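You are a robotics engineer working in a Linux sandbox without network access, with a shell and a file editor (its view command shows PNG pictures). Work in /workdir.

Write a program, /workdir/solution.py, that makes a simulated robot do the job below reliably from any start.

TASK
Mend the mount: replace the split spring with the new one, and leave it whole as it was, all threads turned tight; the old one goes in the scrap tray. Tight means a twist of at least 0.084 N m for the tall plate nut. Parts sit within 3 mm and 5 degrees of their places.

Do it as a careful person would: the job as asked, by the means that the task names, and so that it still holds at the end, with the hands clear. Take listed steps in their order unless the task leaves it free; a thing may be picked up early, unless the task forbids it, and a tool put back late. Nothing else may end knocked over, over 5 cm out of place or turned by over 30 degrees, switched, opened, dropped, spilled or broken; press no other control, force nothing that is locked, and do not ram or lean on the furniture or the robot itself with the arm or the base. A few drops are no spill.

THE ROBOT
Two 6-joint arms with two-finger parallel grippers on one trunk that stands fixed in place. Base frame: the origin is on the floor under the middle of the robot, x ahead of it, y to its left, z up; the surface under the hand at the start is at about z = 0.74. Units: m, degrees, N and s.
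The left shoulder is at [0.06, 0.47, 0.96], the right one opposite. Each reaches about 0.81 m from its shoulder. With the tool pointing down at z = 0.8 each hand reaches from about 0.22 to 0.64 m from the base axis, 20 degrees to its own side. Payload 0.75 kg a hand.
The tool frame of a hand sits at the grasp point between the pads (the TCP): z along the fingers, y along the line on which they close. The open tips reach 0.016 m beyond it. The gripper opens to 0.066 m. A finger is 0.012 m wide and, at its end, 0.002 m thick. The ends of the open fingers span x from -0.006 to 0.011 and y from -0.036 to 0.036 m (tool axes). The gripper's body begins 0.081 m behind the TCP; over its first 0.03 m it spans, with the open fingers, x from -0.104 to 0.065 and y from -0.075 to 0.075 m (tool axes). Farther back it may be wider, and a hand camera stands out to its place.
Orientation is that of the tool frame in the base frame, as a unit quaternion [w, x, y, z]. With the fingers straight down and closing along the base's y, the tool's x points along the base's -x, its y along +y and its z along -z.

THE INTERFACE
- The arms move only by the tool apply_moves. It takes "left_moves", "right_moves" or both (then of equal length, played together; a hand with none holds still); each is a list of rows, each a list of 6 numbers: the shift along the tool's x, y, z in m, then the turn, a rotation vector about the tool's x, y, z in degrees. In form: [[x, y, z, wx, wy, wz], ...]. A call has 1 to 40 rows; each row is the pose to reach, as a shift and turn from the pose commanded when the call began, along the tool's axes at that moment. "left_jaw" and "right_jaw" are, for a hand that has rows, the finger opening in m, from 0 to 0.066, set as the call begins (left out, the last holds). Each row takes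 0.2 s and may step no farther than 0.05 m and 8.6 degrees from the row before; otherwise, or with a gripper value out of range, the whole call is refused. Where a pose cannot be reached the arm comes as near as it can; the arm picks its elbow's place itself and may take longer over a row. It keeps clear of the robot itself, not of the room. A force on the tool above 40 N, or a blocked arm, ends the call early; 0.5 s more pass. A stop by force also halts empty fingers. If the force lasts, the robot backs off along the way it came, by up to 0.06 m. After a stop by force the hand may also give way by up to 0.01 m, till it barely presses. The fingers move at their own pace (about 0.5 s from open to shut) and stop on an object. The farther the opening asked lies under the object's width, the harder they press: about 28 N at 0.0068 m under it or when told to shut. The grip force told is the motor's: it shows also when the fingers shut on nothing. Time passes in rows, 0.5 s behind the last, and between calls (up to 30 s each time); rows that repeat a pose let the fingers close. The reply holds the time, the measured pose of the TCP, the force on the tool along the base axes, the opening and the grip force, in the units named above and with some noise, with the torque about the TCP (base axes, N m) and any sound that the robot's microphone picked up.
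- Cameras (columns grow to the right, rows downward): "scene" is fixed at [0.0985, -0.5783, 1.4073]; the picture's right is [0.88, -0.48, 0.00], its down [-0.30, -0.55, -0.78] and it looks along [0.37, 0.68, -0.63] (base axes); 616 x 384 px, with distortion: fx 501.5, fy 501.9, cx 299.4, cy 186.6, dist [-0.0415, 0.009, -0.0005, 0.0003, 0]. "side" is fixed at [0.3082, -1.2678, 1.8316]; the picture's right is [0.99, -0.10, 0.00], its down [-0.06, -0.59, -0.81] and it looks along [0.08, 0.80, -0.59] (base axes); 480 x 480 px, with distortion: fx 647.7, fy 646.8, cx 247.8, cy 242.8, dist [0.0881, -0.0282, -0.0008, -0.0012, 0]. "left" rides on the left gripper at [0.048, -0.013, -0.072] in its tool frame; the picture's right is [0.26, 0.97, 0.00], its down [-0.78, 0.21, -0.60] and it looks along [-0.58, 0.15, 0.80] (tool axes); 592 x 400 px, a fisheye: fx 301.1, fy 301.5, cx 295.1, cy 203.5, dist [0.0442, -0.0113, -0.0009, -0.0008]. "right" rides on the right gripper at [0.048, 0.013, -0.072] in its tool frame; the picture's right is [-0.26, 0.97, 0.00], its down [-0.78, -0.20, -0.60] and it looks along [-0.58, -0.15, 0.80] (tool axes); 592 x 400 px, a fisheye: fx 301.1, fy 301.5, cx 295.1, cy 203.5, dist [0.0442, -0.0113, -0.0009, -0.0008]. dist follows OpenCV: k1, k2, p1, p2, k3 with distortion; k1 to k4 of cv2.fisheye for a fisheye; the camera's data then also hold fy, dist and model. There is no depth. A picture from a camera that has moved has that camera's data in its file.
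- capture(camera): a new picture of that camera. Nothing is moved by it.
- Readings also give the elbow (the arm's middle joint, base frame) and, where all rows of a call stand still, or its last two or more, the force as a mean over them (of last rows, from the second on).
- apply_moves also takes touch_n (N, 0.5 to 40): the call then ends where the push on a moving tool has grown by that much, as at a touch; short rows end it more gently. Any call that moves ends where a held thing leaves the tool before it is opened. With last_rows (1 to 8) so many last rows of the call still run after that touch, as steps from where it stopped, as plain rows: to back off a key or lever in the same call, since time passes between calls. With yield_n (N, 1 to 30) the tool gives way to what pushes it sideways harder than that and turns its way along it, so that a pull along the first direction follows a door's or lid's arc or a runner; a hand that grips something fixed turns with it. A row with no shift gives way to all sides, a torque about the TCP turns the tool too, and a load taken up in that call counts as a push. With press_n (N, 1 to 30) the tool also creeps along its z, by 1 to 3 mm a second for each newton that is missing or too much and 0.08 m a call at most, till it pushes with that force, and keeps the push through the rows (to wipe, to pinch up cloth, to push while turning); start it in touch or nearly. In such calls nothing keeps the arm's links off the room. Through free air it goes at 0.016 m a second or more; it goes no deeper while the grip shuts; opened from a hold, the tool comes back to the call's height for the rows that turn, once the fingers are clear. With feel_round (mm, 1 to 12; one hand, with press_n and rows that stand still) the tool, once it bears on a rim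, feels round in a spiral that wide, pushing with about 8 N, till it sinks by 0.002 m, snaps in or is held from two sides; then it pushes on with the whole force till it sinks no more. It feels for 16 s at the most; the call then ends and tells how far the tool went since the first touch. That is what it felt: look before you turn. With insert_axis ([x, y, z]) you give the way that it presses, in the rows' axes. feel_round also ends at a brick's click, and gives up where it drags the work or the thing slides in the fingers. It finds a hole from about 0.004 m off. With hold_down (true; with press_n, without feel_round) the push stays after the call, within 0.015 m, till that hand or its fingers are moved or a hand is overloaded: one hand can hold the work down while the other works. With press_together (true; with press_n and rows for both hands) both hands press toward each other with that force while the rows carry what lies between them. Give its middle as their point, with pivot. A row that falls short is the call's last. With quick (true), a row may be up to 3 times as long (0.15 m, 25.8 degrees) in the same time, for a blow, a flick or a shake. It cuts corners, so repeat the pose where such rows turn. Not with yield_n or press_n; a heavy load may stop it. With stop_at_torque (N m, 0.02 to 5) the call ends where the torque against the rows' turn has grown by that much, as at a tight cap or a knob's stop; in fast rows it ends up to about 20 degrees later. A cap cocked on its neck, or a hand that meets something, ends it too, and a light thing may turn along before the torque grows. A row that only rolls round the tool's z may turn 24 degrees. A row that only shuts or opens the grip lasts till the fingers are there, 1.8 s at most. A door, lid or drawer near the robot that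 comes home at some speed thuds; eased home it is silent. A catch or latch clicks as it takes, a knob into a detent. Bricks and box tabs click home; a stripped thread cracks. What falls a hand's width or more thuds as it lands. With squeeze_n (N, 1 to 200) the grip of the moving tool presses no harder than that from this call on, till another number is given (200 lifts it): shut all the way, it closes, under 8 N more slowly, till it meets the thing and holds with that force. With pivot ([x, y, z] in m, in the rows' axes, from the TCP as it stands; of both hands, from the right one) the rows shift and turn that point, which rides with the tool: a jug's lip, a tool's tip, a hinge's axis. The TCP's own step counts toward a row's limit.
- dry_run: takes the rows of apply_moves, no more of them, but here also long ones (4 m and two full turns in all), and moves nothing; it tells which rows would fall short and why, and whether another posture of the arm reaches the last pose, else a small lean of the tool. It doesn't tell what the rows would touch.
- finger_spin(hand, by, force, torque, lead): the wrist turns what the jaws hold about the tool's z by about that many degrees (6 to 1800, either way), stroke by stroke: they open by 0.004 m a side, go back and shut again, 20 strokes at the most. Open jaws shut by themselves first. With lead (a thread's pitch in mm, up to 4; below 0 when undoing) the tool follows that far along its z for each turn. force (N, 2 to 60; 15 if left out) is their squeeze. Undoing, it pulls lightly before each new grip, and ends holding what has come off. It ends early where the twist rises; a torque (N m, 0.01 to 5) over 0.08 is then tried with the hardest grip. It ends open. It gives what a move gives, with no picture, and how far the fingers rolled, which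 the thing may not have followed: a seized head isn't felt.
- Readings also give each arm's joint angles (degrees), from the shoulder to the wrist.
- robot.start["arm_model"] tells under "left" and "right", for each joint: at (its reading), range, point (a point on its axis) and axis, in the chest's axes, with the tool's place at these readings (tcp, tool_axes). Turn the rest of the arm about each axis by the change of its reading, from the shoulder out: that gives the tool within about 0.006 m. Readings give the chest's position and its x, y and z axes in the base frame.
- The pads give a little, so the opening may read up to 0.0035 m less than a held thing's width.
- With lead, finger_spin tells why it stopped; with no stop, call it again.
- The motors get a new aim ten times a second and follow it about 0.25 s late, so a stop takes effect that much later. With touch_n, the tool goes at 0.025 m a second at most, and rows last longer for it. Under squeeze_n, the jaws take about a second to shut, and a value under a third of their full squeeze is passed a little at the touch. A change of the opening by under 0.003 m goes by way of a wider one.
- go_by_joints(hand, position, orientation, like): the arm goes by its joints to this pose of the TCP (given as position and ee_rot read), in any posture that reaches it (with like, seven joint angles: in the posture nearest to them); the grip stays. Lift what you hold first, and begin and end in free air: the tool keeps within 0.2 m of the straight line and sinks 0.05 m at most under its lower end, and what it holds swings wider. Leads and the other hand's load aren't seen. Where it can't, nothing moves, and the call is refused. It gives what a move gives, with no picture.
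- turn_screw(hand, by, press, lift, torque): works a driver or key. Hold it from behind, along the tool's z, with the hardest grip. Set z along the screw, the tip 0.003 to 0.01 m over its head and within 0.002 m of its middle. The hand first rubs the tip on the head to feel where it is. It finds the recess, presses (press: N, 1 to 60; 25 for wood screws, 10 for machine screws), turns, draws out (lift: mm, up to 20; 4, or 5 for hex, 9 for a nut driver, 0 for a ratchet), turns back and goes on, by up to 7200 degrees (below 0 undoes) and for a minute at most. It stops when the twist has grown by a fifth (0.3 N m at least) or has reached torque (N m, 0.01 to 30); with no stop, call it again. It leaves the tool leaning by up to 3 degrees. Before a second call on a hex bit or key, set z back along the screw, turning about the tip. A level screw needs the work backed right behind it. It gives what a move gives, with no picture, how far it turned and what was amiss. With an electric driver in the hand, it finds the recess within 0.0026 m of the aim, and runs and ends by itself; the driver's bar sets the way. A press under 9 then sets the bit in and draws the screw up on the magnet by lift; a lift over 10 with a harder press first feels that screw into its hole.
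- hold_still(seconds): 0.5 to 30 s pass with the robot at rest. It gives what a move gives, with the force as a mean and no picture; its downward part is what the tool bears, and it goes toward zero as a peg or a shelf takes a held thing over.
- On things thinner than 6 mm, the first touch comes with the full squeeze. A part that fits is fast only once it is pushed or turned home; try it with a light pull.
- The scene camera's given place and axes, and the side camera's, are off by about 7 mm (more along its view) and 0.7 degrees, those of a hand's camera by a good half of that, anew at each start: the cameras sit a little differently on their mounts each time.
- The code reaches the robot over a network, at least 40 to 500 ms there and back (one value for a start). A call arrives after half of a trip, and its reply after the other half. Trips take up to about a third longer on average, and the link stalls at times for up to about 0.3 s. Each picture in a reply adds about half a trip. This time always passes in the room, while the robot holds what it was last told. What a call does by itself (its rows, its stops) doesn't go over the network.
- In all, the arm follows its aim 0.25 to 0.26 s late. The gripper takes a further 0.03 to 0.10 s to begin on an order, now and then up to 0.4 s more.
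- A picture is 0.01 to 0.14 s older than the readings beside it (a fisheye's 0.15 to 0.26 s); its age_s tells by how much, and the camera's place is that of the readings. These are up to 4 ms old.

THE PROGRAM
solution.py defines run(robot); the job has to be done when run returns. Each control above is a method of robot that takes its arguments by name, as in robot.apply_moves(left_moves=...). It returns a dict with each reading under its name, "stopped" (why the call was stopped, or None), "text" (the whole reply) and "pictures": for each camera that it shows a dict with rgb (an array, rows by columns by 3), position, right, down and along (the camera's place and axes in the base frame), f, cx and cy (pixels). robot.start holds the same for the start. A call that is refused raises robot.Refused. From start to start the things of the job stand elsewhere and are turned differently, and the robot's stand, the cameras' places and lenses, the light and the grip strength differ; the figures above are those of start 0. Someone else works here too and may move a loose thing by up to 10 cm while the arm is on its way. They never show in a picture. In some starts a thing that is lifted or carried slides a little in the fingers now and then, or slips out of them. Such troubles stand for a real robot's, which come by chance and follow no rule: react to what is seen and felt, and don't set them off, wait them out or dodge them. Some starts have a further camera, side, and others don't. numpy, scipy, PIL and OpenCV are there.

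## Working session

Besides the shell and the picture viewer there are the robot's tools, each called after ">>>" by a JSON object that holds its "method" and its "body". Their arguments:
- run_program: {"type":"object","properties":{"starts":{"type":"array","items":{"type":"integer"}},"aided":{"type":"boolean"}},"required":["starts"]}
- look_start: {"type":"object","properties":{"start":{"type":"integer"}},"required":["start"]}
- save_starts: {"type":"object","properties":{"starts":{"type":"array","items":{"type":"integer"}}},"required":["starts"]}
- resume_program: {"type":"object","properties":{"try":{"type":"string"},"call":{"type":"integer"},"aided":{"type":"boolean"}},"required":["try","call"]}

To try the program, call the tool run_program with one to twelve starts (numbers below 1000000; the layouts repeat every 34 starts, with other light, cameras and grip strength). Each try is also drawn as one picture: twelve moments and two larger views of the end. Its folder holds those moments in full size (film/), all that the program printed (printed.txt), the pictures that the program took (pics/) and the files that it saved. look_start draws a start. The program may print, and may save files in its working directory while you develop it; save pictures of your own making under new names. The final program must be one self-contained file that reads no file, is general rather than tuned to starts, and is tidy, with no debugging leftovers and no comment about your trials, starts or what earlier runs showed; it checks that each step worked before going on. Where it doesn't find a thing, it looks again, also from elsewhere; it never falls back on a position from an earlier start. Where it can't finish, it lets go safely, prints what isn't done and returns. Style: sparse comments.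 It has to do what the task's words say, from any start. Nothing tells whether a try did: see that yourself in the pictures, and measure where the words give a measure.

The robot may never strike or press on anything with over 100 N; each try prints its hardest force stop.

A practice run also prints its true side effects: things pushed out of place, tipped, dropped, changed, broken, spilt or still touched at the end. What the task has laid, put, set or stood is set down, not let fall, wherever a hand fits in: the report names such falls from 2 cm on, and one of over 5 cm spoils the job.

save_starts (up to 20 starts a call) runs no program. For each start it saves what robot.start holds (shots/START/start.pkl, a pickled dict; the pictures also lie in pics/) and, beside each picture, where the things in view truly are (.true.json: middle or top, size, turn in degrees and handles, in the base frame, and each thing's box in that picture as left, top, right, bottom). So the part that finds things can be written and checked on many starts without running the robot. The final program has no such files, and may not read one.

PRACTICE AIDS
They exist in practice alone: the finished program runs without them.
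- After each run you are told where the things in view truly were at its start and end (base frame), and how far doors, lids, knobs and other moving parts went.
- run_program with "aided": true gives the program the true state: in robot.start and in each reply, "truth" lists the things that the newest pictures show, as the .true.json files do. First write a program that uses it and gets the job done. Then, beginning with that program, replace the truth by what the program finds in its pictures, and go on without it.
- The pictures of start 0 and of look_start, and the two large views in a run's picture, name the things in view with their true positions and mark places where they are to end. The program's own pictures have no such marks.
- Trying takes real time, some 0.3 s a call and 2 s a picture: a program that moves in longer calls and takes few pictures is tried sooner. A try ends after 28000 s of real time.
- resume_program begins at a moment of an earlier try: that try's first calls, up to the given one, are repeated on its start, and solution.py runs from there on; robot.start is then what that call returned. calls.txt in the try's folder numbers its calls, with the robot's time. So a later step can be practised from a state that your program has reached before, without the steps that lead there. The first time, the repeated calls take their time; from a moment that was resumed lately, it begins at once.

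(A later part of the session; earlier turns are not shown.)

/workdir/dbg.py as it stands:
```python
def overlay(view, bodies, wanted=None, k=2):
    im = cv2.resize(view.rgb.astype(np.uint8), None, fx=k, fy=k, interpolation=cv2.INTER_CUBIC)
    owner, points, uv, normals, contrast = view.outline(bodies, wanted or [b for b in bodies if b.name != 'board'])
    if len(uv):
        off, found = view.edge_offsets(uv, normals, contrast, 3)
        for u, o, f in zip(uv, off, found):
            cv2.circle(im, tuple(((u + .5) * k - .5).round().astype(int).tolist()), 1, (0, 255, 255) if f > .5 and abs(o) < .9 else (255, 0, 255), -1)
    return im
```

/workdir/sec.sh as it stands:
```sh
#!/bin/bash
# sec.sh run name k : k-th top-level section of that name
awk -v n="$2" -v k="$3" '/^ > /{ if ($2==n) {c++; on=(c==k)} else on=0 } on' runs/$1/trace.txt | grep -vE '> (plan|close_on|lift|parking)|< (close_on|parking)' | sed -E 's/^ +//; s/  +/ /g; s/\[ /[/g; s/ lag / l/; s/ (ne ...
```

```bash
cd /workdir && ./sec.sh 019_start77 screw_on 4 150 | head -70; grep -n -E '^ +< parking|^ > put_aside' runs/019_start77/trace.txt | head -30
```

```text
> screw_on (nut[-96. 77. -0.], (20.0, 46.0)) t=1227
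> start_nut (nut[-96. 77. -0.], (20.0, 46.0)) t=1227
> fetch (nut[-96. 77. -0.], [20. 46. 66.]) t=1227
> pick (nut[-96. 77. -0.], [20. 46. 66.]) t=1227
< plan (left, [1. -1. 20.])
> reach_for (left, nut[-96. 77. -0.], [1. -1. 20.]) t=1227
#739 move l t[-22.2 47.3 101.6] y-142.6 q6 -87 l-0.2 o23.6/0 Fz-6 T0.03
#740 move l t[-94.1 73.7 107.7] y123.3 q6 -2 l0.4 o65.5/0 Fz-2 T0.07
#741 LOOK corr [0.5 -1. -0. 0.7 0.4 0.6] mo250/393 nu32/51 
#742 move l t[-95.3 76.2 26. ] y123.5 q6 -0 l0.2 o22.4/0 Fz4 T-0.04
#743 LOOK corr [-1.1 -0.3 0.2 0. -0.2 0.2] mo62/105 nu68/80 
#744 move l t[-96.6 76.7 18.6] y120.7 q6 3 l0.6 o22.4/0 Fz8 T0.02
#745 move l t[-94.7 74. 18.4] y120.8 q6 2 l1.1 o22.4/0 Fz35 T0.20
< reach_for False
< plan (left, [1. -1. 20.])
> reach_for (left, nut[-96. 77. -0.], [1. -1. 20.]) t=1239
#746 move l t[-93.6 74.5 82.9] y120.2 q6 3 l0.1 o22.6/0 Fz-6 T-0.02
#747 move l t[-96.3 75.2 102.2] y120.0 q6 3 l-0.0 o65.4/0 Fz-6 T0.04
#748 LOOK corr [-0.2 0.5 -0. -0.1 0.1 -0.5] mo231/425 nu30/51 
#749 move l t[-96.2 74.7 27.9] y119.9 q6 3 l-0.1 o23.3/0 Fz4 T-0.03
#750 LOOK corr [0.8 0.7 0.5 -0.5 -0. -0.1] mo120/153 nu65/75 
#751 move l t[-96.1 77.7 18.8] y120.1 q6 2 l-0.1 o23.3/0 Fz8 T0.07
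!!#752 apply_moves t=1249.6 stopped=stopped in row 6 (left hand): the force on the tool passed its limit at 40 N (the readings are from after the | 
#752 move l t[-94.6 75.7 18.9] y121.0 q6 1 l0.0 o23.2/0 Fz4 T-0.02
< reach_for False
< plan (left, [1. -1. 20.])
> reach_for (left, nut[-96. 77. -0.], [1. -1. 20.]) t=1250
#753 move l t[-93.2 74.9 106.1] y121.0 q6 1 l0.2 o23.3/0 Fz-6 T0.00
#754 move l t[-96.9 75. 102.4] y119.8 q6 2 l-0.2 o66.1/0 Fz1 T-0.02
#755 LOOK corr [-0.4 -0.6 -0.4 0.4 -0.2 -0. ] mo235/421 nu30/51 
#756 move l t[-95.2 76.1 29. ] y120.0 q6 3 l-0.2 o23.0/0 Fz4 T-0.01
#757 LOOK corr [0.1 0.4 0. 0. -0. 0.3] mo98/154 nu58/75 
#758 move l t[-96.2 77.9 18.5] y120.4 q6 3 l0.0 o23.0/1 Fz8 T0.07
!!#759 apply_moves t=1259.8 stopped=stopped in row 6 (left hand): the force on the tool passed its limit at 40 N (the readings are from after the | 
#759 move l t[-94.6 75.8 18.6] y120.9 q6 2 l0.0 o22.9/0 Fz4 T-0.03
< reach_for False
< plan (left, [1. -1. 20.])
> reach_for (left, nut[-97. 77. -0.], [1. -1. 20.]) t=1260
#760 move l t[-93.9 75.4 106.9] y120.9 q6 2 l-0.3 o23.2/0 Fz-7 T-0.02
#761 move l t[-96.4 76.3 100.9] y120.1 q6 3 l-0.1 o65.8/0 Fz0 T0.00
#762 LOOK corr [-0.4 -0.3 0.2 0. 0.1 -0.2] mo236/416 nu29/51 
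#763 move l t[-94.5 73.5 30.2] y120.2 q6 2 l-0.3 o22.8/0 Fz3 T0.05
#764 LOOK corr [0.4 1.1 -0.4 -0.5 0.1 -0.3] mo122/155 nu56/75 
#765 move l t[-95.6 76.7 18.2] y120.3 q6 1 l0.1 o22.8/0 Fz6 T0.03
!!#766 apply_moves t=1270.6 stopped=stopped in row 6 (left hand): the force on the tool passed its limit at 40 N (the readings are from after the | 
#766 move l t[-94.7 75.4 18.4] y120.7 q6 1 l0.0 o23.1/0 Fz3 T-0.01
< reach_for False
< plan (left, [1. -1. 20.])
> reach_for (left, nut[-97. 77. -0.], [1. -1. 20.]) t=1271
#767 move l t[-92.7 74.4 106.2] y120.8 q6 1 l-0.1 o23.0/0 Fz-5 T0.03
#768 move l t[-97. 75.4 103.4] y119.5 q6 2 l-0.2 o65.9/0 Fz2 T0.01
#769 LOOK corr [-0.3 -1. 0.1 0.5 -0.1 0.3] mo234/421 nu31/51 
#770 move l t[-95.4 76.7 28.2] y120.1 q6 3 l-0.3 o23.1/0 Fz3 T-0.06
#771 LOOK corr [0.1 0.4 0.3 -0.3 0. 0. ] mo101/148 nu61/74 
#772 move l t[-96.5 76.3 18.6] y120.6 q6 2 l0.1 o22.6/0 Fz10 T0.08
#773 move l t[-94.3 73.4 18.7] y120.7 q6 2 l1.2 o22.6/0 Fz33 T0.20
< reach_for False
< plan (left, [1. -1. 20.])
> reach_for (left, nut[-97. 77. -0.], [1. -1. 20.]) t=1281
#774 move l t[-94.1 74.5 82. ] y119.7 q6 3 l-0.0 o23.2/0 Fz-6 T-0.04
#775 move l t[-95.8 76.6 103.7] y120.2 q6 2 l-0.1 o66.0/0 Fz-6 T-0.02
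#776 LOOK corr [-0.5 -0.2 -0.1 0.3 -0.1 -0.1] mo238/423 nu32/51 
#777 move l t[-96.4 75.8 28. ] y120.0 q6 2 l0.2 o22.4/0 Fz4 T0.08
#778 LOOK corr [0.4 0.5 0.5 -0.2 0.1 0.1] mo113/144 nu59/75 
#779 move l t[-96.2 76.6 19. ] y120.7 q6 2 l0.1 o22.5/0 Fz10 T0.05
!!#780 apply_moves t=1292.2 stopped=stopped in row 6 (left hand): the force on the tool passed its limit at 40 N (the readings are from after the | 
#780 move l t[-95.1 75. 19.1] y121.0 q6 2 l0.0 o22.4/0 Fz1 T-0.05
< reach_for False
< plan (left, [1. -1. 20.])
> reach_for (left, nut[-97. 78. -0.], [1. -1. 20.]) t=1292
29: > put_aside (nut[-20. -46.  58.]) t=31
105: > put_aside (nut[ 20. -46.  58.]) t=148
175: > put_aside (nut[-20.  46.  58.]) t=261
259: > put_aside (nut[20. 46. 58.]) t=383
318: > put_aside (plate[  0. -45.  52.]) t=485
351: > put_aside (plate[ 0. 46. 52.]) t=522
```

```bash
cd /workdir && for r in runs/019_*; do echo $r; awk '/^ > /{sec=$2} /^ *!!/ && !/stopped= \|/ {print "   ", sec, substr($0,1,150)}' $r/trace.txt | sed -E 's/  +/ /g'; done; cat t34.py
```

```text
runs/019_start77
 screw_on !!#752 apply_moves t=1249.6 stopped=stopped in row 6 (left hand): the force on the tool passed its limit at 40 N (the readings are from after th
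 screw_on !!#759 apply_moves t=1259.8 stopped=stopped in row 6 (left hand): the force on the tool passed its limit at 40 N (the readings are from after th
 screw_on !!#766 apply_moves t=1270.6 stopped=stopped in row 6 (left hand): the force on the tool passed its limit at 40 N (the readings are from after th
 screw_on !!#780 apply_moves t=1292.2 stopped=stopped in row 6 (left hand): the force on the tool passed its limit at 40 N (the readings are from after th
 screw_on !!#794 apply_moves t=1313.5 stopped=stopped in row 6 (left hand): the force on the tool passed its limit at 40 N (the readings are from after th
runs/019_start79
 scrap !!#329 apply_moves t=716.5 stopped=stopped in row 5 (left hand): the held thing left the tool; the commanded pose is now the measured one | heard: 
runs/019_start80
 slide_back !!#874 apply_moves t=1513.1 stopped=stopped in row 12 (right hand): the force on the tool passed its limit at 40 N (the readings are from after th 
runs/019_start83
 screw_on !!#703 apply_moves t=1370.2 stopped=stopped in row 5 (left hand): the force on the tool passed its limit at 40 N (the readings are from after th
 slide_back !!#804 apply_moves t=1548.7 stopped=stopped in row 14 (left hand): the force on the tool passed its limit at 40 N (the readings are from after the 
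runs/019_start84
 scrap !!#306 apply_moves t=566.5 stopped=stopped in row 12 (left hand): the held thing left the tool; the commanded pose is now the measured one | 
runs/019_start85
 slide_back !!#751 apply_moves t=1329.6 stopped=stopped in row 8 (right hand): the force on the tool passed its limit at 40 N (the readings are from after the 
runs/019_start89
runs/019_start90
 put_aside !!#245 apply_moves t=535.0 stopped=stopped in row 2 (right hand): the held thing left the tool; the commanded pose is now the measured one | 
 scrap !!#352 apply_moves t=751.5 stopped=stopped in row 7 (left hand): the held thing left the tool; the commanded pose is now the measured one | heard: 
runs/019_start92
runs/019_start96
 slide_back !!#745 apply_moves t=1501.7 stopped=stopped in row 12 (right hand): the force on the tool passed its limit at 40 N (the readings are from after th 
runs/019_start97
 slide_back !!#742 apply_moves t=1480.0 stopped=stopped in row 12 (right hand): the force on the tool passed its limit at 40 N (the readings are from after th 
runs/019_start98
 slide_back !!#796 apply_moves t=1376.9 stopped=stopped in row 10 (right hand): the force on the tool passed its limit at 40 N (the readings are from after th 
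import re,glob,collections,sys
rows=[]
for f in sorted(glob.glob('runs/01[3-9]_start*/trace.txt')+glob.glob('runs/02*_start*/trace.txt')):
    L=open(f).read().split('\n'); cur=None
    for i,l in enumerate(L):
        m=re.search(r'> (reach_for|retrieve) \((?:\w+, )?([a-z ]+)\[ *([-\d.]+) +([-\d.]+) +([-\d.]+)',l)
        if m: what=(m.group(1),m.group(2),float(m.group(5)))
        m=re.search(r'jaws (\w) t\[ *[-\d.]+ +[-\d.]+ +([-\d.]+) *\].* o([\d.]+)/(\d+)',l)
        if m and int(m.group(4))>10 and float(m.group(3))>10:
            cur=dict(run=f.split('/')[1],how=what[0],name=what[1],z=what[2],tip=float(m.group(2))-what[2],F=int(m.group(4)),end='?',G=[],n=l.split()[0]); rows.append(cur)
        elif m and cur and cur['end']=='?': cur['end']='ok'
        if cur and cur['end']=='?':
            if 'left the tool' in l: cur['end']='SLIP'
            if 'INJECT drop' in l: cur['end']='inj'
            m=re.search(r'grip \[(.*?)\] G\[ *([-\d.]+) +([-\d.]+)',l)
            if m: cur['G'].append((float(m.group(3)),[float(x) for x in m.group(1).split()]))
C=collections.defaultdict(lambda:[0,0])
for r in rows:
    k=(r['name'],r['how'],'board' if r['z']<5 else 'rests' if r['z']<12 else 'high'); C[k][0]+=1; C[k][1]+=r['end']=='SLIP'
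    if r['end']=='SLIP' and r['name']!='nut': print(r['run'],r['n'],k,'tip %.1f'%r['tip'],r['F'])
for k in sorted(C): print(k,C[k])
print('slides')
for r in rows:
    for g,d in r['G']:
        if abs(d[1])>2.2 or abs(d[2])>6: print(r['run'],r['n'],r['name'],r['z'],'tip %.1f'%r['tip'],g,d)
```

```bash
cd /workdir && cat mont.py; python mont.py .6 2 019_start77:741 019_start77:743 019_start77:750 019_start77:757; python t34.py
```

```text
import cv2, numpy as np, sys
# mont.py scale cols run:n run:n ...
k=float(sys.argv[1]); cols=int(sys.argv[2]); ims=[]
for a in sys.argv[3:]:
    r,n=a.split(':'); r=r if '_' in r else r
    im=cv2.resize(cv2.imread(f'runs/{r}/look_{int(n):04d}.jpg'),None,fx=k,fy=k,interpolation=cv2.INTER_AREA)
    cv2.putText(im,a,(30,im.shape[0]-10),0,.5,(0,255,255),1); ims.append(im)
while len(ims)%cols: ims.append(0*ims[0])
cv2.imwrite('tmp/a.jpg',np.vstack([np.hstack(ims[i:i+cols]) for i in range(0,len(ims),cols)]))
013_start19 #359 ('plate', 'reach_for', 'board') tip 0.4 33
013_start20 #318 ('plate', 'reach_for', 'board') tip 0.2 20
014_start25 #311 ('new spring', 'reach_for', 'board') tip 1.0 33
016_start43 #301 ('split spring', 'reach_for', 'high') tip -5.2 34
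017_start54 #263 ('plate', 'reach_for', 'high') tip 0.5 33
018_start41 #428 ('split spring', 'reach_for', 'board') tip 0.2 32
018_start48 #277 ('plate', 'reach_for', 'board') tip 0.1 33
018_start48 #440 ('split spring', 'reach_for', 'board') tip 0.4 33
018_start48 #464 ('split spring', 'reach_for', 'board') tip 3.7 32
018_start60 #448 ('split spring', 'reach_for', 'board') tip 0.3 33
019_start79 #318 ('split spring', 'reach_for', 'high') tip 0.8 33
019_start84 #301 ('split spring', 'reach_for', 'high') tip -3.2 21
019_start90 #241 ('plate', 'reach_for', 'high') tip -0.1 33
019_start90 #341 ('split spring', 'reach_for', 'high') tip -1.0 32
('new spring', 'reach_for', 'board') [6, 1]
('new spring', 'reach_for', 'high') [21, 0]
('new spring', 'reach_for', 'rests') [41, 0]
('nut', 'reach_for', 'board') [145, 2]
('nut', 'reach_for', 'high') [4, 4]
('plate', 'reach_for', 'board') [103, 3]
('plate', 'reach_for', 'high') [161, 2]
('plate', 'reach_for', 'rests') [1, 0]
('plate', 'retrieve', 'board') [3, 0]
('plate', 'retrieve', 'high') [16, 0]
('plate', 'retrieve', 'rests') [1, 0]
('split spring', 'reach_for', 'board') [11, 4]
('split spring', 'reach_for', 'high') [118, 4]
('split spring', 'retrieve', 'high') [9, 0]
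slides
013_start1 #387 plate -0.0 tip -0.3 18.4 [-1.8, 2.6, -1.1]
013_start18 #214 plate 52.0 tip 0.1 19.3 [-0.8, 3.0, 2.2]
013_start19 #429 plate 58.0 tip -2.2 16.5 [-0.9, 1.9, -11.9]
013_start19 #429 plate 58.0 tip -2.2 21.6 [-0.7, 5.1, 9.7]
013_start20 #213 plate 52.0 tip -0.2 18.6 [0.7, 2.5, 2.8]
013_start20 #286 new spring 9.0 tip -1.6 19.6 [-1.3, 4.3, -0.3]
013_start20 #335 plate 4.0 tip 0.9 19.2 [-1.4, 2.3, 1.6]
013_start23 #272 split spring 46.0 tip -1.1 13.1 [-1.0, -2.3, 0.2]
013_start23 #332 plate -0.0 tip 0.4 19.9 [-0.6, 3.5, -0.4]
013_start25 #298 split spring 46.0 tip -3.3 14.8 [6.9, 3.5, 0.6]
013_start33 #270 split spring 46.0 tip -1.8 17.8 [6.0, 3.2, 1.1]
013_start5 #295 split spring 46.0 tip -2.7 13.6 [-6.0, -0.2, 10.1]
013_start5 #295 split spring 46.0 tip -2.7 12.7 [0.2, -0.9, -15.2]
013_start5 #295 split spring 46.0 tip -2.7 12.2 [-6.1, -0.5, 10.8]
013_start5 #295 split spring 46.0 tip -2.7 12.3 [-5.9, -0.4, -18.3]
013_start6 #295 split spring 46.0 tip -3.0 13.7 [-6.0, -0.3, 10.3]
013_start6 #295 split spring 46.0 tip -3.0 14.0 [6.1, 0.4, -10.4]
013_start6 #295 split spring 46.0 tip -3.0 13.9 [-0.0, -0.1, 10.5]
013_start6 #295 split spring 46.0 tip -3.0 13.3 [-5.9, -0.6, -11.3]
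014_start2 #217 plate 52.0 tip -0.6 19.1 [1.8, 3.3, 0.8]
014_start23 #349 plate -0.0 tip 0.3 19.5 [0.0, 3.1, -0.3]
014_start23 #383 plate -0.0 tip 0.2 18.6 [-0.5, 2.7, -3.4]
014_start3 #319 split spring 46.0 tip -3.6 10.3 [0.5, -3.1, -0.5]
014_start7 #233 plate 52.0 tip 0.0 18.8 [0.6, 2.6, 2.0]
014_start7 #307 new spring 9.0 tip -4.5 10.6 [-4.4, -2.9, 0.0]
014_start7 #307 new spring 9.0 tip -4.5 2.9 [-11.9, -7.8, -0.2]
015_start31 #299 split spring 46.0 tip -1.2 12.9 [0.0, -2.4, 0.3]
016_start2 #386 plate -0.0 tip -0.2 18.8 [0.6, 2.9, -0.3]
016_start25 #247 plate 52.0 tip 0.2 18.7 [0.9, 2.3, 2.9]
016_start27 #279 split spring 46.0 tip -3.2 18.1 [-0.4, 5.0, 0.7]
016_start43 #253 plate 52.0 tip -0.9 17.8 [-0.2, 2.3, 0.4]
016_start43 #316 split spring 46.0 tip -2.2 17.6 [-0.4, 3.5, 0.6]
017_start48 #319 split spring 37.0 tip -1.9 14.8 [-0.1, 2.3, 0.1]
017_start53 #246 plate 52.0 tip -0.3 18.5 [-0.6, 2.8, 1.6]
017_start54 #419 plate -0.0 tip 0.2 18.6 [-0.5, 2.3, -0.2]
017_start59 #265 plate 19.0 tip -5.8 13.6 [-0.4, -2.6, 1.5]
018_start61 #400 split spring -0.0 tip 0.4 19.7 [-0.2, 3.0, 0.1]
018_start66 #422 split spring -0.0 tip 0.2 19.8 [0.0, 3.8, 0.2]
019_start80 #305 split spring 46.0 tip -3.1 7.9 [-0.1, -5.6, 0.4]
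019_start80 #305 split spring 46.0 tip -3.1 10.3 [-0.8, 2.4, 1.2]
019_start80 #305 split spring 46.0 tip -3.1 13.1 [0.5, 2.8, -1.8]
```

View /workdir/tmp/a.jpg

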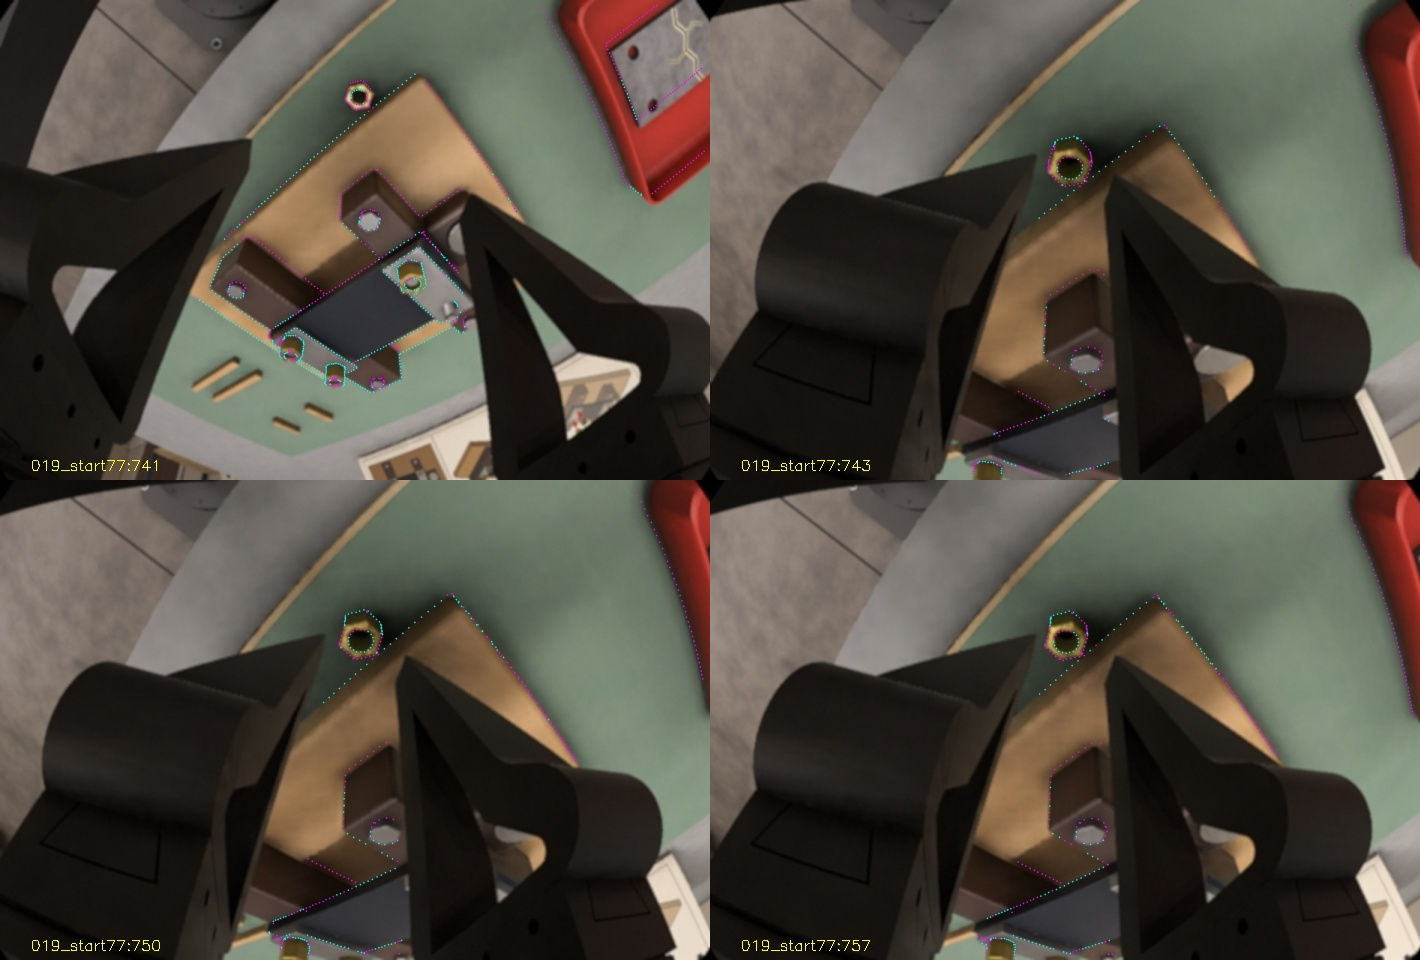

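```bash
cd /workdir && for s in 80 83 85 89 92 96; do echo == $s; ./sec.sh 019_start$s slide_back 1 120 | grep -A12 '< pick' | grep -v LOOK; done; echo; ./sec.sh 019_start85 draw_near 1 120 | grep -A8 '< pick'; ls -la runs/*/log.pkl | wc -l; head -c 1500 runs/019_start85/calls.txt
```

```text
== 80
< pick right
!!#874 apply_moves t=1513.1 stopped=stopped in row 12 (right hand): the force on the tool passed its limit at 40 N (the 
#874 move r t[0.2 -2.4 43.4] y91.3 q6 134 l0.0 o57.5/30 Fz4 T0.16
#875 move r t[24.1 12.2 43.8] y91.4 q6 133 l-0.7 o57.5/30 Fz-6 T-0.17
#876 move r t[66.2 -12.3 45.5] y88.2 q6 132 l-0.2 o57.4/29 Fz-18 T-0.02
#877 move r t[46.2 5.1 47.1] y90.0 q6 133 l-0.2 o57.4/29 Fz-21 T0.05
#878 relax r t[45.8 3.5 44.9] y90.0 q6 133 l0.2 o57.4/29 Fz-5 T0.27
#879 relax r H[45.8 7.5 45.8] y89.7 q6 133 l0.0 o57.1/29 Fz-5 T0.31
#880 jaws r t[46.2 4.1 46.5] y90.0 q6 133 l0.1 o66.0/0 Fz-4 T-0.01
#881 move r t[47.5 5.3 84.6] y89.9 q6 134 l0.1 o66.0/0 Fz-6 T-0.06
> mount_moved ([-46. -7. 0.]) t=1531
== 83
< pick left
!!#804 apply_moves t=1548.7 stopped=stopped in row 14 (left hand): the force on the tool passed its limit at 40 N (the r
#804 move l t[2.1 1.8 42.9] y-91.1 q6 -139 l0.0 o57.2/33 Fz1 T0.07
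#805 move l t[26.4 -9. 43.1] y-92.1 q6 -136 l0.5 o57.2/33 Fz-5 T0.11
#806 move l t[68.9 14.7 46. ] y-89.1 q6 -135 l-0.1 o57.3/33 Fz-20 T-0.05
#807 move l t[52. 0.5 49.5] y-90.1 q6 -136 l0.1 o57.3/33 Fz-21 T0.00
#808 relax l t[49.9 2.3 45.7] y-90.0 q6 -136 l0.2 o57.3/33 Fz-14 T-0.05
#809 relax l H[50.1 -0.8 46.2] y90.3 q6 -137 l0.2 o57.3/33 Fz-12 T-0.02
#810 jaws l t[50.3 2.7 45.6] y-89.9 q6 -136 l0.0 o66.0/0 Fz-5 T0.01
#811 move l t[51.5 0.5 85. ] y-89.9 q6 -136 l0.0 o66.0/0 Fz-5 T0.02
> mount_moved ([-50. 3. 0.]) t=1567
== 85
< pick right
!!#751 apply_moves t=1329.6 stopped=stopped in row 8 (right hand): the force on the tool passed its limit at 40 N (the r
#751 move r t[2. -0.4 42. ] y90.3 q6 140 l0.0 o57.0/28 Fz3 T0.11
#752 move r t[16.8 15.2 41.8] y89.4 q6 141 l-0.6 o57.0/28 Fz-5 T-0.30
#753 move r t[23. 22.3 43.2] y90.7 q6 139 l0.1 o57.0/28 Fz-18 T0.18
#754 relax r t[23.3 22.2 42.4] y90.6 q6 139 l0.1 o57.0/28 Fz-7 T0.25
#755 relax r H[23.2 25.1 45. ] y90.8 q6 139 l-0.0 o57.0/28 Fz-11 T0.03
#756 jaws r t[24. 23.2 46.7] y90.7 q6 139 l0.0 o66.0/0 Fz-4 T0.01
#757 move r t[25.5 23.9 84. ] y90.6 q6 140 l0.0 o66.0/0 Fz-2 T0.00
> mount_moved ([-24. -24. 0.]) t=1341
== 89
< pick right
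#774 move r t[13.1 13.6 42.7] y89.6 q6 138 l-0.2 o57.2/32 Fz1 T-0.19
#775 move r t[25.5 18.5 46.2] y90.0 q6 138 l-0.3 o57.2/33 Fz-15 T-0.05
#776 relax r t[26.5 18.2 43.7] y89.6 q6 138 l-0.3 o57.2/33 Fz-5 T-0.01
#777 relax r H[26.5 20.5 45.8] y89.7 q6 138 l-0.4 o57.2/33 Fz-2 T-0.23
#778 jaws r t[28.7 19.4 44.3] y89.8 q6 138 l0.0 o65.9/0 Fz1 T0.03
#779 move r t[28.6 16.7 67.3] y89.9 q6 138 l0.3 o65.9/0 Fz-5 T-0.02
> mount_moved ([-26. -20. 0.]) t=1308
== 92
< pick right
#780 move r t[15.1 14.4 42.2] y89.4 q6 139 l-0.4 o57.1/33 Fz1 T-0.31
#781 move r t[23.9 19.8 47.3] y89.7 q6 138 l-0.3 o57.1/33 Fz-16 T-0.01
#782 relax r t[23. 18.5 42.8] y89.0 q6 139 l-0.7 o57.1/33 Fz-5 T0.09
#783 relax r H[23.3 21.8 45.8] y89.5 q6 139 l-0.0 o57.1/33 Fz-4 T-0.01
#784 jaws r t[24. 18.9 42.7] y89.0 q6 139 l-0.1 o66.1/0 Fz0 T0.07
#785 move r t[22.7 19. 68.1] y89.1 q6 140 l0.2 o66.1/0 Fz-6 T-0.03
> mount_moved ([-22. -21. 0.]) t=1560
== 96
< pick right
!!#745 apply_moves t=1501.7 stopped=stopped in row 12 (right hand): the force on the tool passed its limit at 40 N (the 
#745 move r t[0.6 -2.8 41.6] y91.0 q6 132 l0.0 o57.0/32 Fz4 T-0.05
#746 move r t[24.3 10.2 41.8] y91.7 q6 131 l-0.5 o57.0/33 Fz-4 T-0.04
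#747 move r t[77. -21.2 44. ] y87.0 q6 131 l-0.4 o57.3/33 Fz-14 T-0.11
#748 move r t[65.7 -11.8 43. ] y87.8 q6 131 l-0.5 o57.3/33 Fz-22 T-0.24
#749 relax r t[61.3 -8.5 43. ] y88.2 q6 131 l0.1 o57.3/33 Fz-6 T0.10
#750 relax r H[61.5 -4.5 46.2] y88.3 q6 131 l0.0 o57.3/34 Fz-4 T0.34
#751 jaws r t[62.5 -6.6 46.2] y88.2 q6 131 l-0.1 o65.8/0 Fz-5 T-0.03
#752 move r t[62.9 -6.1 81.6] y88.2 q6 132 l0.1 o65.8/0 Fz-7 T-0.05
> mount_moved ([-62. 3. 0.]) t=1522
> slide_mount (new spring[1. 0. 46.], [-9.5 8.6 0. ]) t=1522
--
< pick left
#765 move l t[-6.3 9.6 45. ] y-89.6 q6 -131 l0.5 o56.8/33 Fz-10 T-0.02
#766 relax l t[-6.2 9.7 45.1] y-89.6 q6 -131 l0.0 o56.8/33 Fz-1 T-0.11
#767 relax l H[-6.2 7.5 45.9] y90.4 q6 -131 l0.0 o56.8/33 Fz0 T-0.05
#768 jaws l t[-5.4 10.5 45.3] y-89.8 q6 -131 l-0.0 o66.0/0 Fz-0 T0.00
#769 move l t[-6.6 11.6 70.4] y-89.7 q6 -131 l-0.1 o66.0/0 Fz-6 T0.04
> mount_moved ([7. -7. 0.]) t=1553

< pick right
#11 move r t[-20.8 -23.4 42.5] y89.5 q6 136 l-0.6 o57.2/28 Fz-10 T-0.01
#12 move r t[-24.8 -26.9 42.6] y90.2 q6 135 l-0.6 o57.2/28 Fz-14 T-0.14
#13 relax r t[-24.9 -26.9 42.6] y90.1 q6 135 l0.1 o57.2/28 Fz-3 T0.14
#14 relax r H[-24.8 -25.1 47.3] y90.1 q6 135 l0.0 o57.2/28 Fz-3 T0.10
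#15 jaws r t[-24.9 -27. 42.6] y90.1 q6 135 l0.0 o65.9/0 Fz-2 T-0.03
#16 move r t[-26.5 -28.5 68. ] y90.2 q6 136 l0.3 o65.9/0 Fz-6 T-0.05
> mount_moved ([24. 25. 0.]) t=32
#17 LOOK corr [-0.5 -0.5 -0.7 -0.1 -0.1 0.2] mo168/193 sp59/61 
21
1 3.2 s go_by_joints
2 7.3 s go_by_joints
3 9.6 s apply_moves
4 13.5 s apply_moves
5 13.6 s capture
6 15.9 s apply_moves
7 16.1 s capture
8 18.4 s apply_moves
9 19.7 s apply_moves
10 21.2 s apply_moves
11 25.5 s apply_moves
12 27.0 s apply_moves
13 28.0 s apply_moves
14 29.1 s apply_moves
15 30.3 s apply_moves
16 31.8 s apply_moves
17 32.0 s capture
18 34.1 s apply_moves
19 36.0 s apply_moves
20 36.1 s capture
21 38.1 s apply_moves
22 38.3 s capture
23 40.2 s apply_moves
24 41.7 s apply_moves
25 42.5 s apply_moves
26 42.6 s capture
27 47.1 s apply_moves
28 50.4 s apply_moves
29 50.5 s capture
30 52.4 s apply_moves
31 53.4 s apply_moves
32 54.3 s apply_moves
33 55.3 s apply_moves
34 58.6 s apply_moves
35 62.5 s apply_moves
36 62.6 s capture
37 64.3 s apply_moves
38 68.1 s apply_moves
39 72.0 s apply_moves
40 72.2 s capture
41 73.9 s apply_moves
42 74.8 s apply_moves
43 75.6 s apply_moves
44 76.5 s apply_moves
45 80.4 s apply_moves
46 84.2 s apply_moves
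47 84.4 s capture
48 86.0 s apply_moves
49 86.8 s apply_moves
50 90.8 s apply_moves
51 94.7 s apply_moves
52 94.9 s capture
53 96.3 s apply_moves
54 97.2 s apply_moves
55 101.1 s apply_moves
56 105.0 s apply_moves
57 105.1 s capture
58 106.8 s apply_moves
59 107.7 s apply_moves
60 108.5 s apply_moves
61 109.4 s apply_moves
62 113.3 s apply_moves
63 117.4 s apply_moves
64 117.5 s capture
65 119.3 s apply_moves
66 120.2 s apply_moves
67 121.0 s apply_moves
68 121.9 s apply_moves
69 125.8 s apply_moves
70 126.7 s apply_moves
71 127
```

```bash
cd /workdir && python mont.py .5 3 019_start79:324 019_start90:347 019_start79:305 019_start84:312 019_start84:318 019_start84:316; ls -la runs/*/log.pkl | awk '{print $5, $9}' | tail -20; cat bench.py load.py
```

```text
11428141 runs/006_start0/log.pkl
11430915 runs/006_start1/log.pkl
11430574 runs/006_start14/log.pkl
3436986 runs/007_start0/log.pkl
3436610 runs/007_start3/log.pkl
3050629 runs/008_start0/log.pkl
3050712 runs/008_start3/log.pkl
11489135 runs/009_start0/log.pkl
11535981 runs/009_start14/log.pkl
11568512 runs/010_start0/log.pkl
11585670 runs/010_start1/log.pkl
11552739 runs/010_start14/log.pkl
11601528 runs/010_start3/log.pkl
7119958 runs/011_start0/log.pkl
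18238436 runs/011_start14/log.pkl
8860159 runs/011_start18/log.pkl
29132563 runs/011_start2/log.pkl
6410239 runs/014_start31/log.pkl
21591388 runs/015_start32/log.pkl
2836971 runs/015_start8/log.pkl
exec(open('load.py').read())
import time, random, os
class FArm:
    def __init__(s, view, tool, held, grip): s.v=view; s.tool=tool; s.held=held; s.grip=grip; s.side='left'
    def view(s):
        import copy
        v=copy.copy(s.v); v.clear=v.clear.copy(); v.tool=s.tool; return v
    def seen_at(s, tool, by_mount=True): s.tool=tool
def cases(runs, pred):
    for run in runs:
        LOG,st,calls=getlog(run)
        for l in LOG:
            if l[0]=='look' and pred(run,l): yield run,LOG,st,calls,l
def setup(LOG,st,calls,l):
    view,poses,grip,held,T=getview(LOG,calls,l[1])
    job,h=getjob(st,poses,held)
    for b in job.parts:
        if b is h: job.parts[b]=NUT_IN_HAND if b.name=='nut' else SHEET_IN_HAND
        elif b.pose[2,3]<30: job.parts[b]=LOOSE
        else: job.parts[b]=ON_STUD if b.name=='nut' else ON_STUDS
    return job,view,h,grip
import sys,pickle,glob; sys.path.insert(0,'/workdir')
exec(''.join(open(f).read() for f in sorted(glob.glob('/workdir/src/*.py'))+['/workdir/dbg.py']))
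from tools import *
np.set_printoptions(suppress=True,linewidth=220,precision=2)
class Fake:
    def __init__(s,st): s.start=st
def getlog(run):
    LOG,st=pickle.load(open(f'/workdir/runs/{run}/log.pkl','rb')); return LOG,st,{l[1]:l for l in LOG if l[0]=='call'}
def getview(LOG,calls,n):
    l=[l for l in LOG if l[0]=='look' and l[1]==n][0]
    _,n,side,T,tool,eye,opening,poses,grip,held=l
    return View(calls[n][4]['pictures'][side],tool,eye,opening),poses,grip,held,T
def getjob(st,poses,held=None):
    job=Job(Fake(st))
    for b,(name,p) in zip(job.bodies,poses): b.pose=p
    return job,(job.bodies[held] if held else None)
```

View /workdir/tmp/a.jpg

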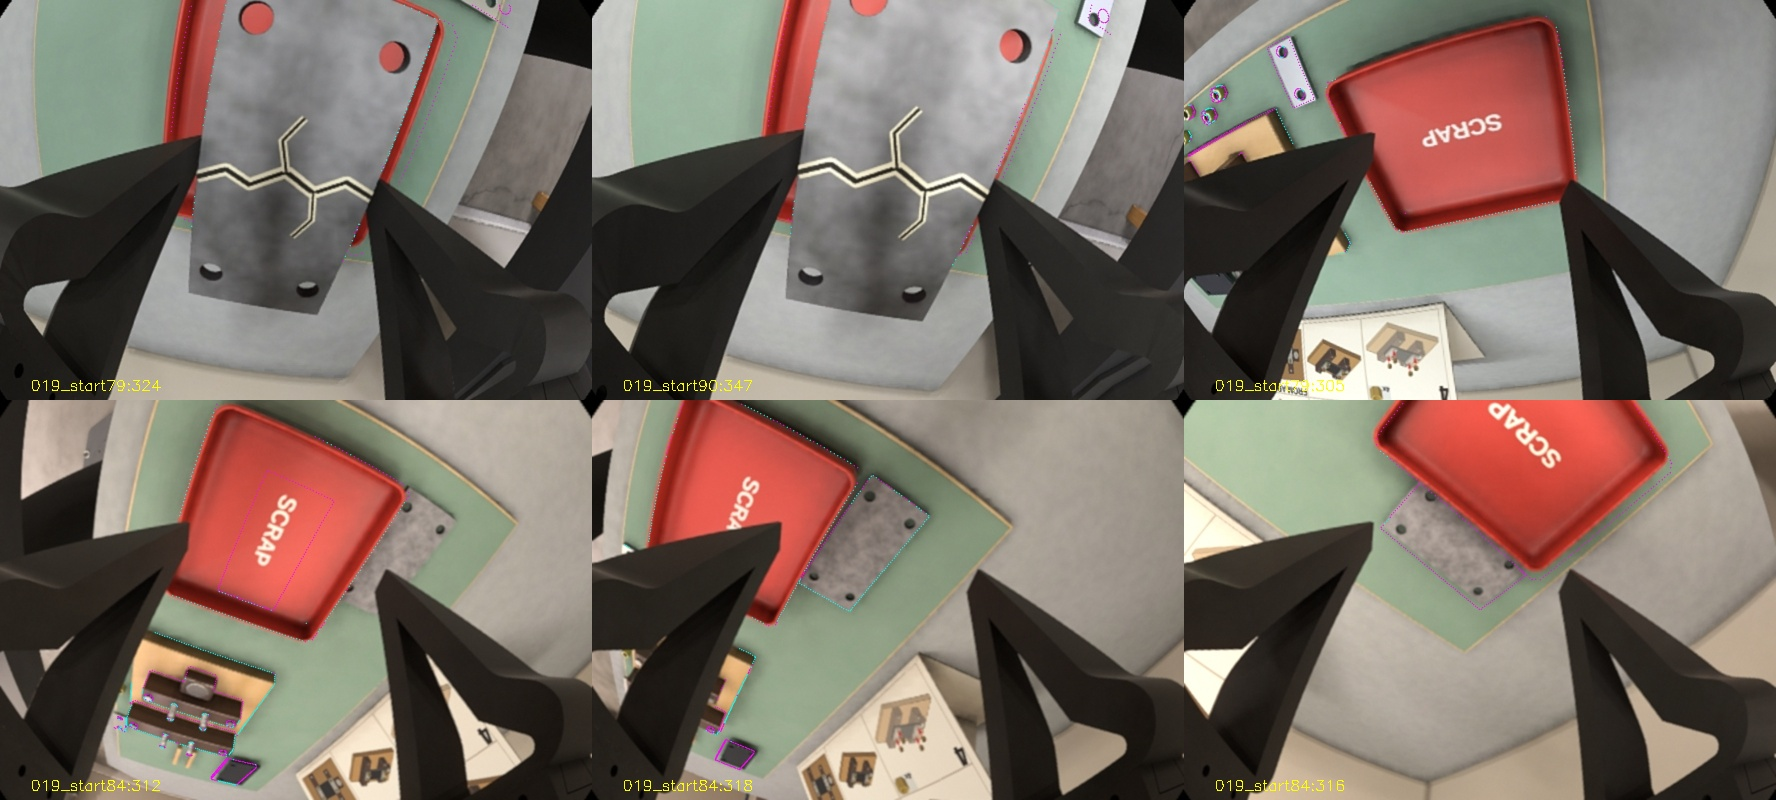

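```bash
cd /workdir && for s in 77 80 83 85 89 92 96 97 98; do echo == $s; grep -E '> (slide_mount|mount_moved)' runs/019_start$s/trace.txt | sed -E 's/^ +//; s/  +/ /g' | tr '\n' ';'; echo; done; ./sec.sh 019_start96 slide_back 1 120 | head -16
```

```text
== 77
> slide_mount (split spring[ 0. 0. 46.], [-27. -24. 0.]) t=8;> mount_moved ([22. 23. 0.]) t=31;
== 80
> slide_mount (split spring[ 0. 0. 46.], [-33. -18. 0.]) t=8;> mount_moved ([48. 8. 0.]) t=40;> slide_mount (new spring[ 0. 1. 45.], [48.1 8.4 0. ]) t=1493;> mount_moved ([-46. -7. 0.]) t=1531;
== 83
> slide_mount (split spring[ 0. 0. 46.], [-27. -9. 0.]) t=7;> mount_moved ([52. -5. 0.]) t=39;> slide_mount (new spring[ 0. 1. 46.], [51.6 -4.6 0. ]) t=1532;> mount_moved ([-50. 3. 0.]) t=1567;
== 85
> slide_mount (split spring[ 0. 0. 46.], [-27. -21. 0.]) t=7;> mount_moved ([24. 25. 0.]) t=32;> slide_mount (new spring[ 1. 0. 45.], [24.3 25.1 0. ]) t=1308;> mount_moved ([-24. -24. 0.]) t=1341;
== 89
> slide_mount (split spring[ 0. 0. 46.], [-21. -18. 0.]) t=8;> mount_moved ([20. 21. 0.]) t=32;> slide_mount (new spring[ 1. 1. 45.], [20.1 21.1 0. ]) t=1280;> mount_moved ([-26. -20. 0.]) t=1308;
== 92
> slide_mount (split spring[ 0. 0. 46.], [-21. -21. 0.]) t=7;> mount_moved ([22. 23. 0.]) t=37;> slide_mount (new spring[ 1. 1. 45.], [21.5 23. 0. ]) t=1526;> mount_moved ([-22. -21. 0.]) t=1560;
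== 96
> slide_mount (split spring[ 0. 0. 46.], [-30. -18. 0.]) t=9;> mount_moved ([52. 4. 0.]) t=40;> slide_mount (new spring[ 1. 0. 46.], [52.2 4.1 0. ]) t=1481;> mount_moved ([-62. 3. 0.]) t=1522;> slide_mount (new spring[ 1. 0. 46.], [-9.5 8.6 0. ]) t=1522;> mount_moved ([ 7. -7. 0.]) t=1553;
== 97
> slide_mount (split spring[ 0. 0. 46.], [-30. -18. 0.]) t=7;> mount_moved ([49. 8. 0.]) t=46;> slide_mount (new spring[ 0. 1. 46.], [49. 8.1 0. ]) t=1458;> mount_moved ([-62. 0. 0.]) t=1498;> slide_mount (new spring[ 0. 1. 46.], [-13. 9.8 0. ]) t=1498;> mount_moved ([ 9. -9. 0.]) t=1527;
== 98
> slide_mount (split spring[ 0. 0. 46.], [-27. -12. 0.]) t=8;> mount_moved ([25. 18. 0.]) t=38;> slide_mount (new spring[ 1. 0. 45.], [25.3 18.2 0. ]) t=1356;> mount_moved ([-24. -19. 0.]) t=1388;
> slide_back () t=1481
> slide_mount (new spring[1. 0. 46.], [52.2 4.1 0. ]) t=1481
> pick (new spring[1. 0. 46.], [53. 4. 46.], [<<run_path>.Arm object at 0x7) t=1481
< plan (right, [-8. 0. 13.])
> reach_for (right, new spring[1. 0. 46.], [-8. 0. 13.]) t=1481
#737 move l t[-122.4 252.3 254.1] y-179.0 q6 -45 l0.4 o23.2/0 Fz1 T0.02
#738 move r t[-1.3 -8.2 91. ] y89.9 q6 135 l0.5 o66.2/0 Fz-0 T0.00
#739 LOOK corr [4.4 -3.5 2. 0. 0.1 -1.2] mo168/223 
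#740 move r t[1.8 0.6 69. ] y90.2 q6 133 l-0.0 o66.2/0 Fz4 T0.09
#741 LOOK corr [-0.3 -1. -1. -0.2 0.1 -0. ] mo185/223 
#742 move r t[0.6 -2.9 55.6] y90.0 q6 133 l0.1 o66.2/0 Fz4 T0.07
#743 move r t[0.4 -3.7 43.2] y89.8 q6 133 l-0.1 o66.2/0 Fz3 T0.10
< reach_for True
#744 jaws r t[-0. -3.7 42.3] y89.8 q6 133 l-0.1 o57.3/33 Fz7 T-0.07
< pick right
!!#745 apply_moves t=1501.7 stopped=stopped in row 12 (right hand): the force on the tool passed its limit at 40 N (the 
```

```bash
cd /workdir && for r in runs/019_start{77,79,80,83,84,89,90,92,96,97,98} runs/016_*; do n=$(basename $r); if grep -q slide_mount $r/trace.txt; then echo == $n $(grep -m1 '> slide_mount' $r/trace.txt | sed -E 's/.*\], //'); ./sec.sh $n draw_near 1 90 | awk '/jaws/ && !on {on=1} on && /relax/ {exit} on' | grep -v '< pick' | sed -E 's/q6.* o/o/; s/ T.*//' | tr '\n' '|'; echo; fi; done
```

```text
== 019_start77 [-27. -24. 0.]) t=8
#10 jaws r t[-0.1 -3.2 43.4] y90.0 o57.0/33 Fz8|#11 move r t[-22.3 -26.2 44.3] y89.5 o57.0/34 Fz-10|
== 019_start79 [-18. -18. 0.]) t=13
#14 jaws r t[-0.1 -2.1 43.6] y90.3 o57.1/33 Fz3|#15 move r t[-14.3 -19. 44.4] y89.6 o57.1/34 Fz-10|
== 019_start80 [-33. -18. 0.]) t=8
#13 jaws r t[-0.3 -2.2 45.1] y89.7 o57.1/29 Fz0|#14 move r t[-21.3 -24.1 45.9] y88.7 o57.1/29 Fz-11|#15 move r t[-27.4 -27.8 46.3] y89.1 o57.1/29 Fz-13|#16 move r t[-30.6 -29.7 46.6] y89.4 o57.1/29 Fz-7|#17 move r t[-48.2 -11.9 46.7] y91.4 o57.1/29 Fz-8|
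== 019_start83 [-27. -9. 0.]) t=7
#10 jaws r t[-0.1 -3.1 42.8] y89.9 o57.0/33 Fz5|#11 move r t[-14.5 -17.2 43.6] y88.6 o57.0/32 Fz-9|#12 move r t[-18. -19.4 43.6] y89.3 o57.0/33 Fz-12|#13 move r t[-21.8 -20.6 43.7] y89.6 o57.0/33 Fz-15|#14 move r t[-38.8 -9. 43.8] y89.9 o57.0/33 Fz-15|
== 019_start84 [-36. -24. 0.]) t=8
#11 jaws r t[-0.6 -2.7 42.2] y89.7 o57.4/21 Fz1|#12 move r t[-27. -29.1 43.9] y88.1 o57.4/22 Fz-12|#13 move r t[-30.8 -32.2 44.2] y88.4 o57.4/21 Fz-13|#14 move r t[-33.4 -33.3 44.4] y88.9 o57.4/21 Fz-16|#15 move r t[-36.7 -31.1 44.5] y90.4 o57.4/21 Fz-12|
== 019_start89 [-21. -18. 0.]) t=8
#10 jaws r t[0.5 -3.5 43.2] y90.1 o57.4/33 Fz5|#11 move r t[-14.3 -19.6 44.1] y89.6 o57.4/33 Fz-10|#12 move r t[-19.5 -24.5 44.2] y90.3 o57.4/33 Fz-14|
== 019_start90 [-27. -24. 0.]) t=9
#10 jaws r t[-0.3 -2.9 43.6] y89.7 o57.3/33 Fz3|#11 move r t[-22.3 -26.7 44.2] y89.4 o57.3/33 Fz-10|
== 019_start92 [-21. -21. 0.]) t=7
#12 jaws r t[0.2 -3.6 41.9] y89.9 o57.1/33 Fz7|#13 move r t[-16.3 -22. 42.5] y89.2 o57.1/33 Fz-9|#14 move r t[-21. -26.8 42.5] y90.2 o57.1/33 Fz-13|
== 019_start96 [-30. -18. 0.]) t=9
#10 jaws r t[-0. -3.7 43.7] y89.7 o57.1/33 Fz8|#11 move r t[-20.4 -24.6 44.6] y88.8 o57.1/33 Fz-10|#12 move r t[-25.2 -28. 45. ] y89.5 o57.1/33 Fz-13|#13 move r t[-28.7 -30.3 45.3] y89.7 o57.1/33 Fz-14|#14 move r t[-51.6 -9.8 45.9] y91.5 o57.1/33 Fz-13|
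== 019_start97 [-30. -18. 0.]) t=7
#16 jaws r t[-0.1 -3.3 43.5] y89.7 o56.9/33 Fz3|#17 move r t[-20.5 -23.8 44.3] y89.4 o56.9/33 Fz-11|#18 move r t[-24.4 -26.9 44.5] y89.3 o56.9/33 Fz-13|#19 move r t[-27.5 -28.7 44.6] y89.1 o56.9/33 Fz-15|#20 move r t[-43.6 -16.2 45.1] y90.0 o56.9/33 Fz-16|
== 019_start98 [-27. -12. 0.]) t=8
#13 jaws r t[-0.1 -4.3 44.5] y89.5 o57.0/33 Fz1|#14 move r t[-15.2 -18.8 45.2] y89.1 o57.0/33 Fz-11|#15 move r t[-22.8 -24.2 45.4] y89.1 o57.5/34 Fz-14|#16 move r t[-26.1 -25.3 45.6] y89.1 o57.2/33 Fz-5|#17 move r t[-25.9 -23.1 45.6] y89.0 o57.2/33 Fz-3|
== 016_start10 [-30. -24. 0.]) t=10
#10 jaws r t[-0.2 -3.1 41.9] y90.1 o57.2/33 Fz4|#11 move r t[-24.4 -27.3 42.8] y88.8 o57.2/33 Fz-11|#12 move r t[-28.4 -30.8 43.2] y89.4 o57.2/33 Fz-14|
== 016_start13 [-18. 27. 0.]) t=15
#11 jaws l t[0.2 -4. 43.3] y89.8 o57.0/22 Fz4|#12 move l t[-17.4 16.1 44.6] y89.8 o57.0/22 Fz-10|#13 move l t[-21.4 22.1 44.9] y89.3 o57.0/22 Fz-14|
== 016_start31 [-24. 24. 0.]) t=12
#10 jaws l t[-0.3 -3.3 44.6] y90.1 o57.2/33 Fz4|#11 move l t[-22.1 18.6 45.3] y90.7 o57.2/33 Fz-9|
== 016_start43 [-24. -18. 0.]) t=17
#14 jaws r t[-0.1 -3.8 41.1] y89.9 o57.0/33 Fz7|#15 move r t[-18.1 -22.8 41.8] y88.6 o57.0/33 Fz-10|#16 move r t[-21.7 -26. 42. ] y89.2 o57.0/33 Fz-13|
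== 016_start5 [-27. -18. 0.]) t=12
#10 jaws r t[-0. -2.7 42.5] y90.4 o57.2/33 Fz5|#11 move r t[-18.8 -23.1 43.4] y89.3 o57.2/33 Fz-9|#12 move r t[-23.1 -26.2 43.3] y90.0 o57.2/33 Fz-13|#13 move r t[-26.3 -28.4 44. ] y90.5 o57.2/33 Fz-12|#14 move r t[-26.1 -28.2 43.9] y90.5 o57.2/33 Fz-4|
== 016_start8 [-27. -18. 0.]) t=18
#13 jaws r t[0.2 -2.2 42. ] y90.4 o57.2/33 Fz3|#14 move r t[-18.5 -22.4 42.4] y88.9 o57.2/33 Fz-10|#15 move r t[-22.4 -25.7 42.6] y89.5 o57.2/34 Fz-14|#16 move r t[-24.1 -26.2 42.8] y90.1 o57.2/33 Fz-16|#17 move r t[-33.3 -20.7 43.2] y91.3 o57.2/34 Fz-19|
```

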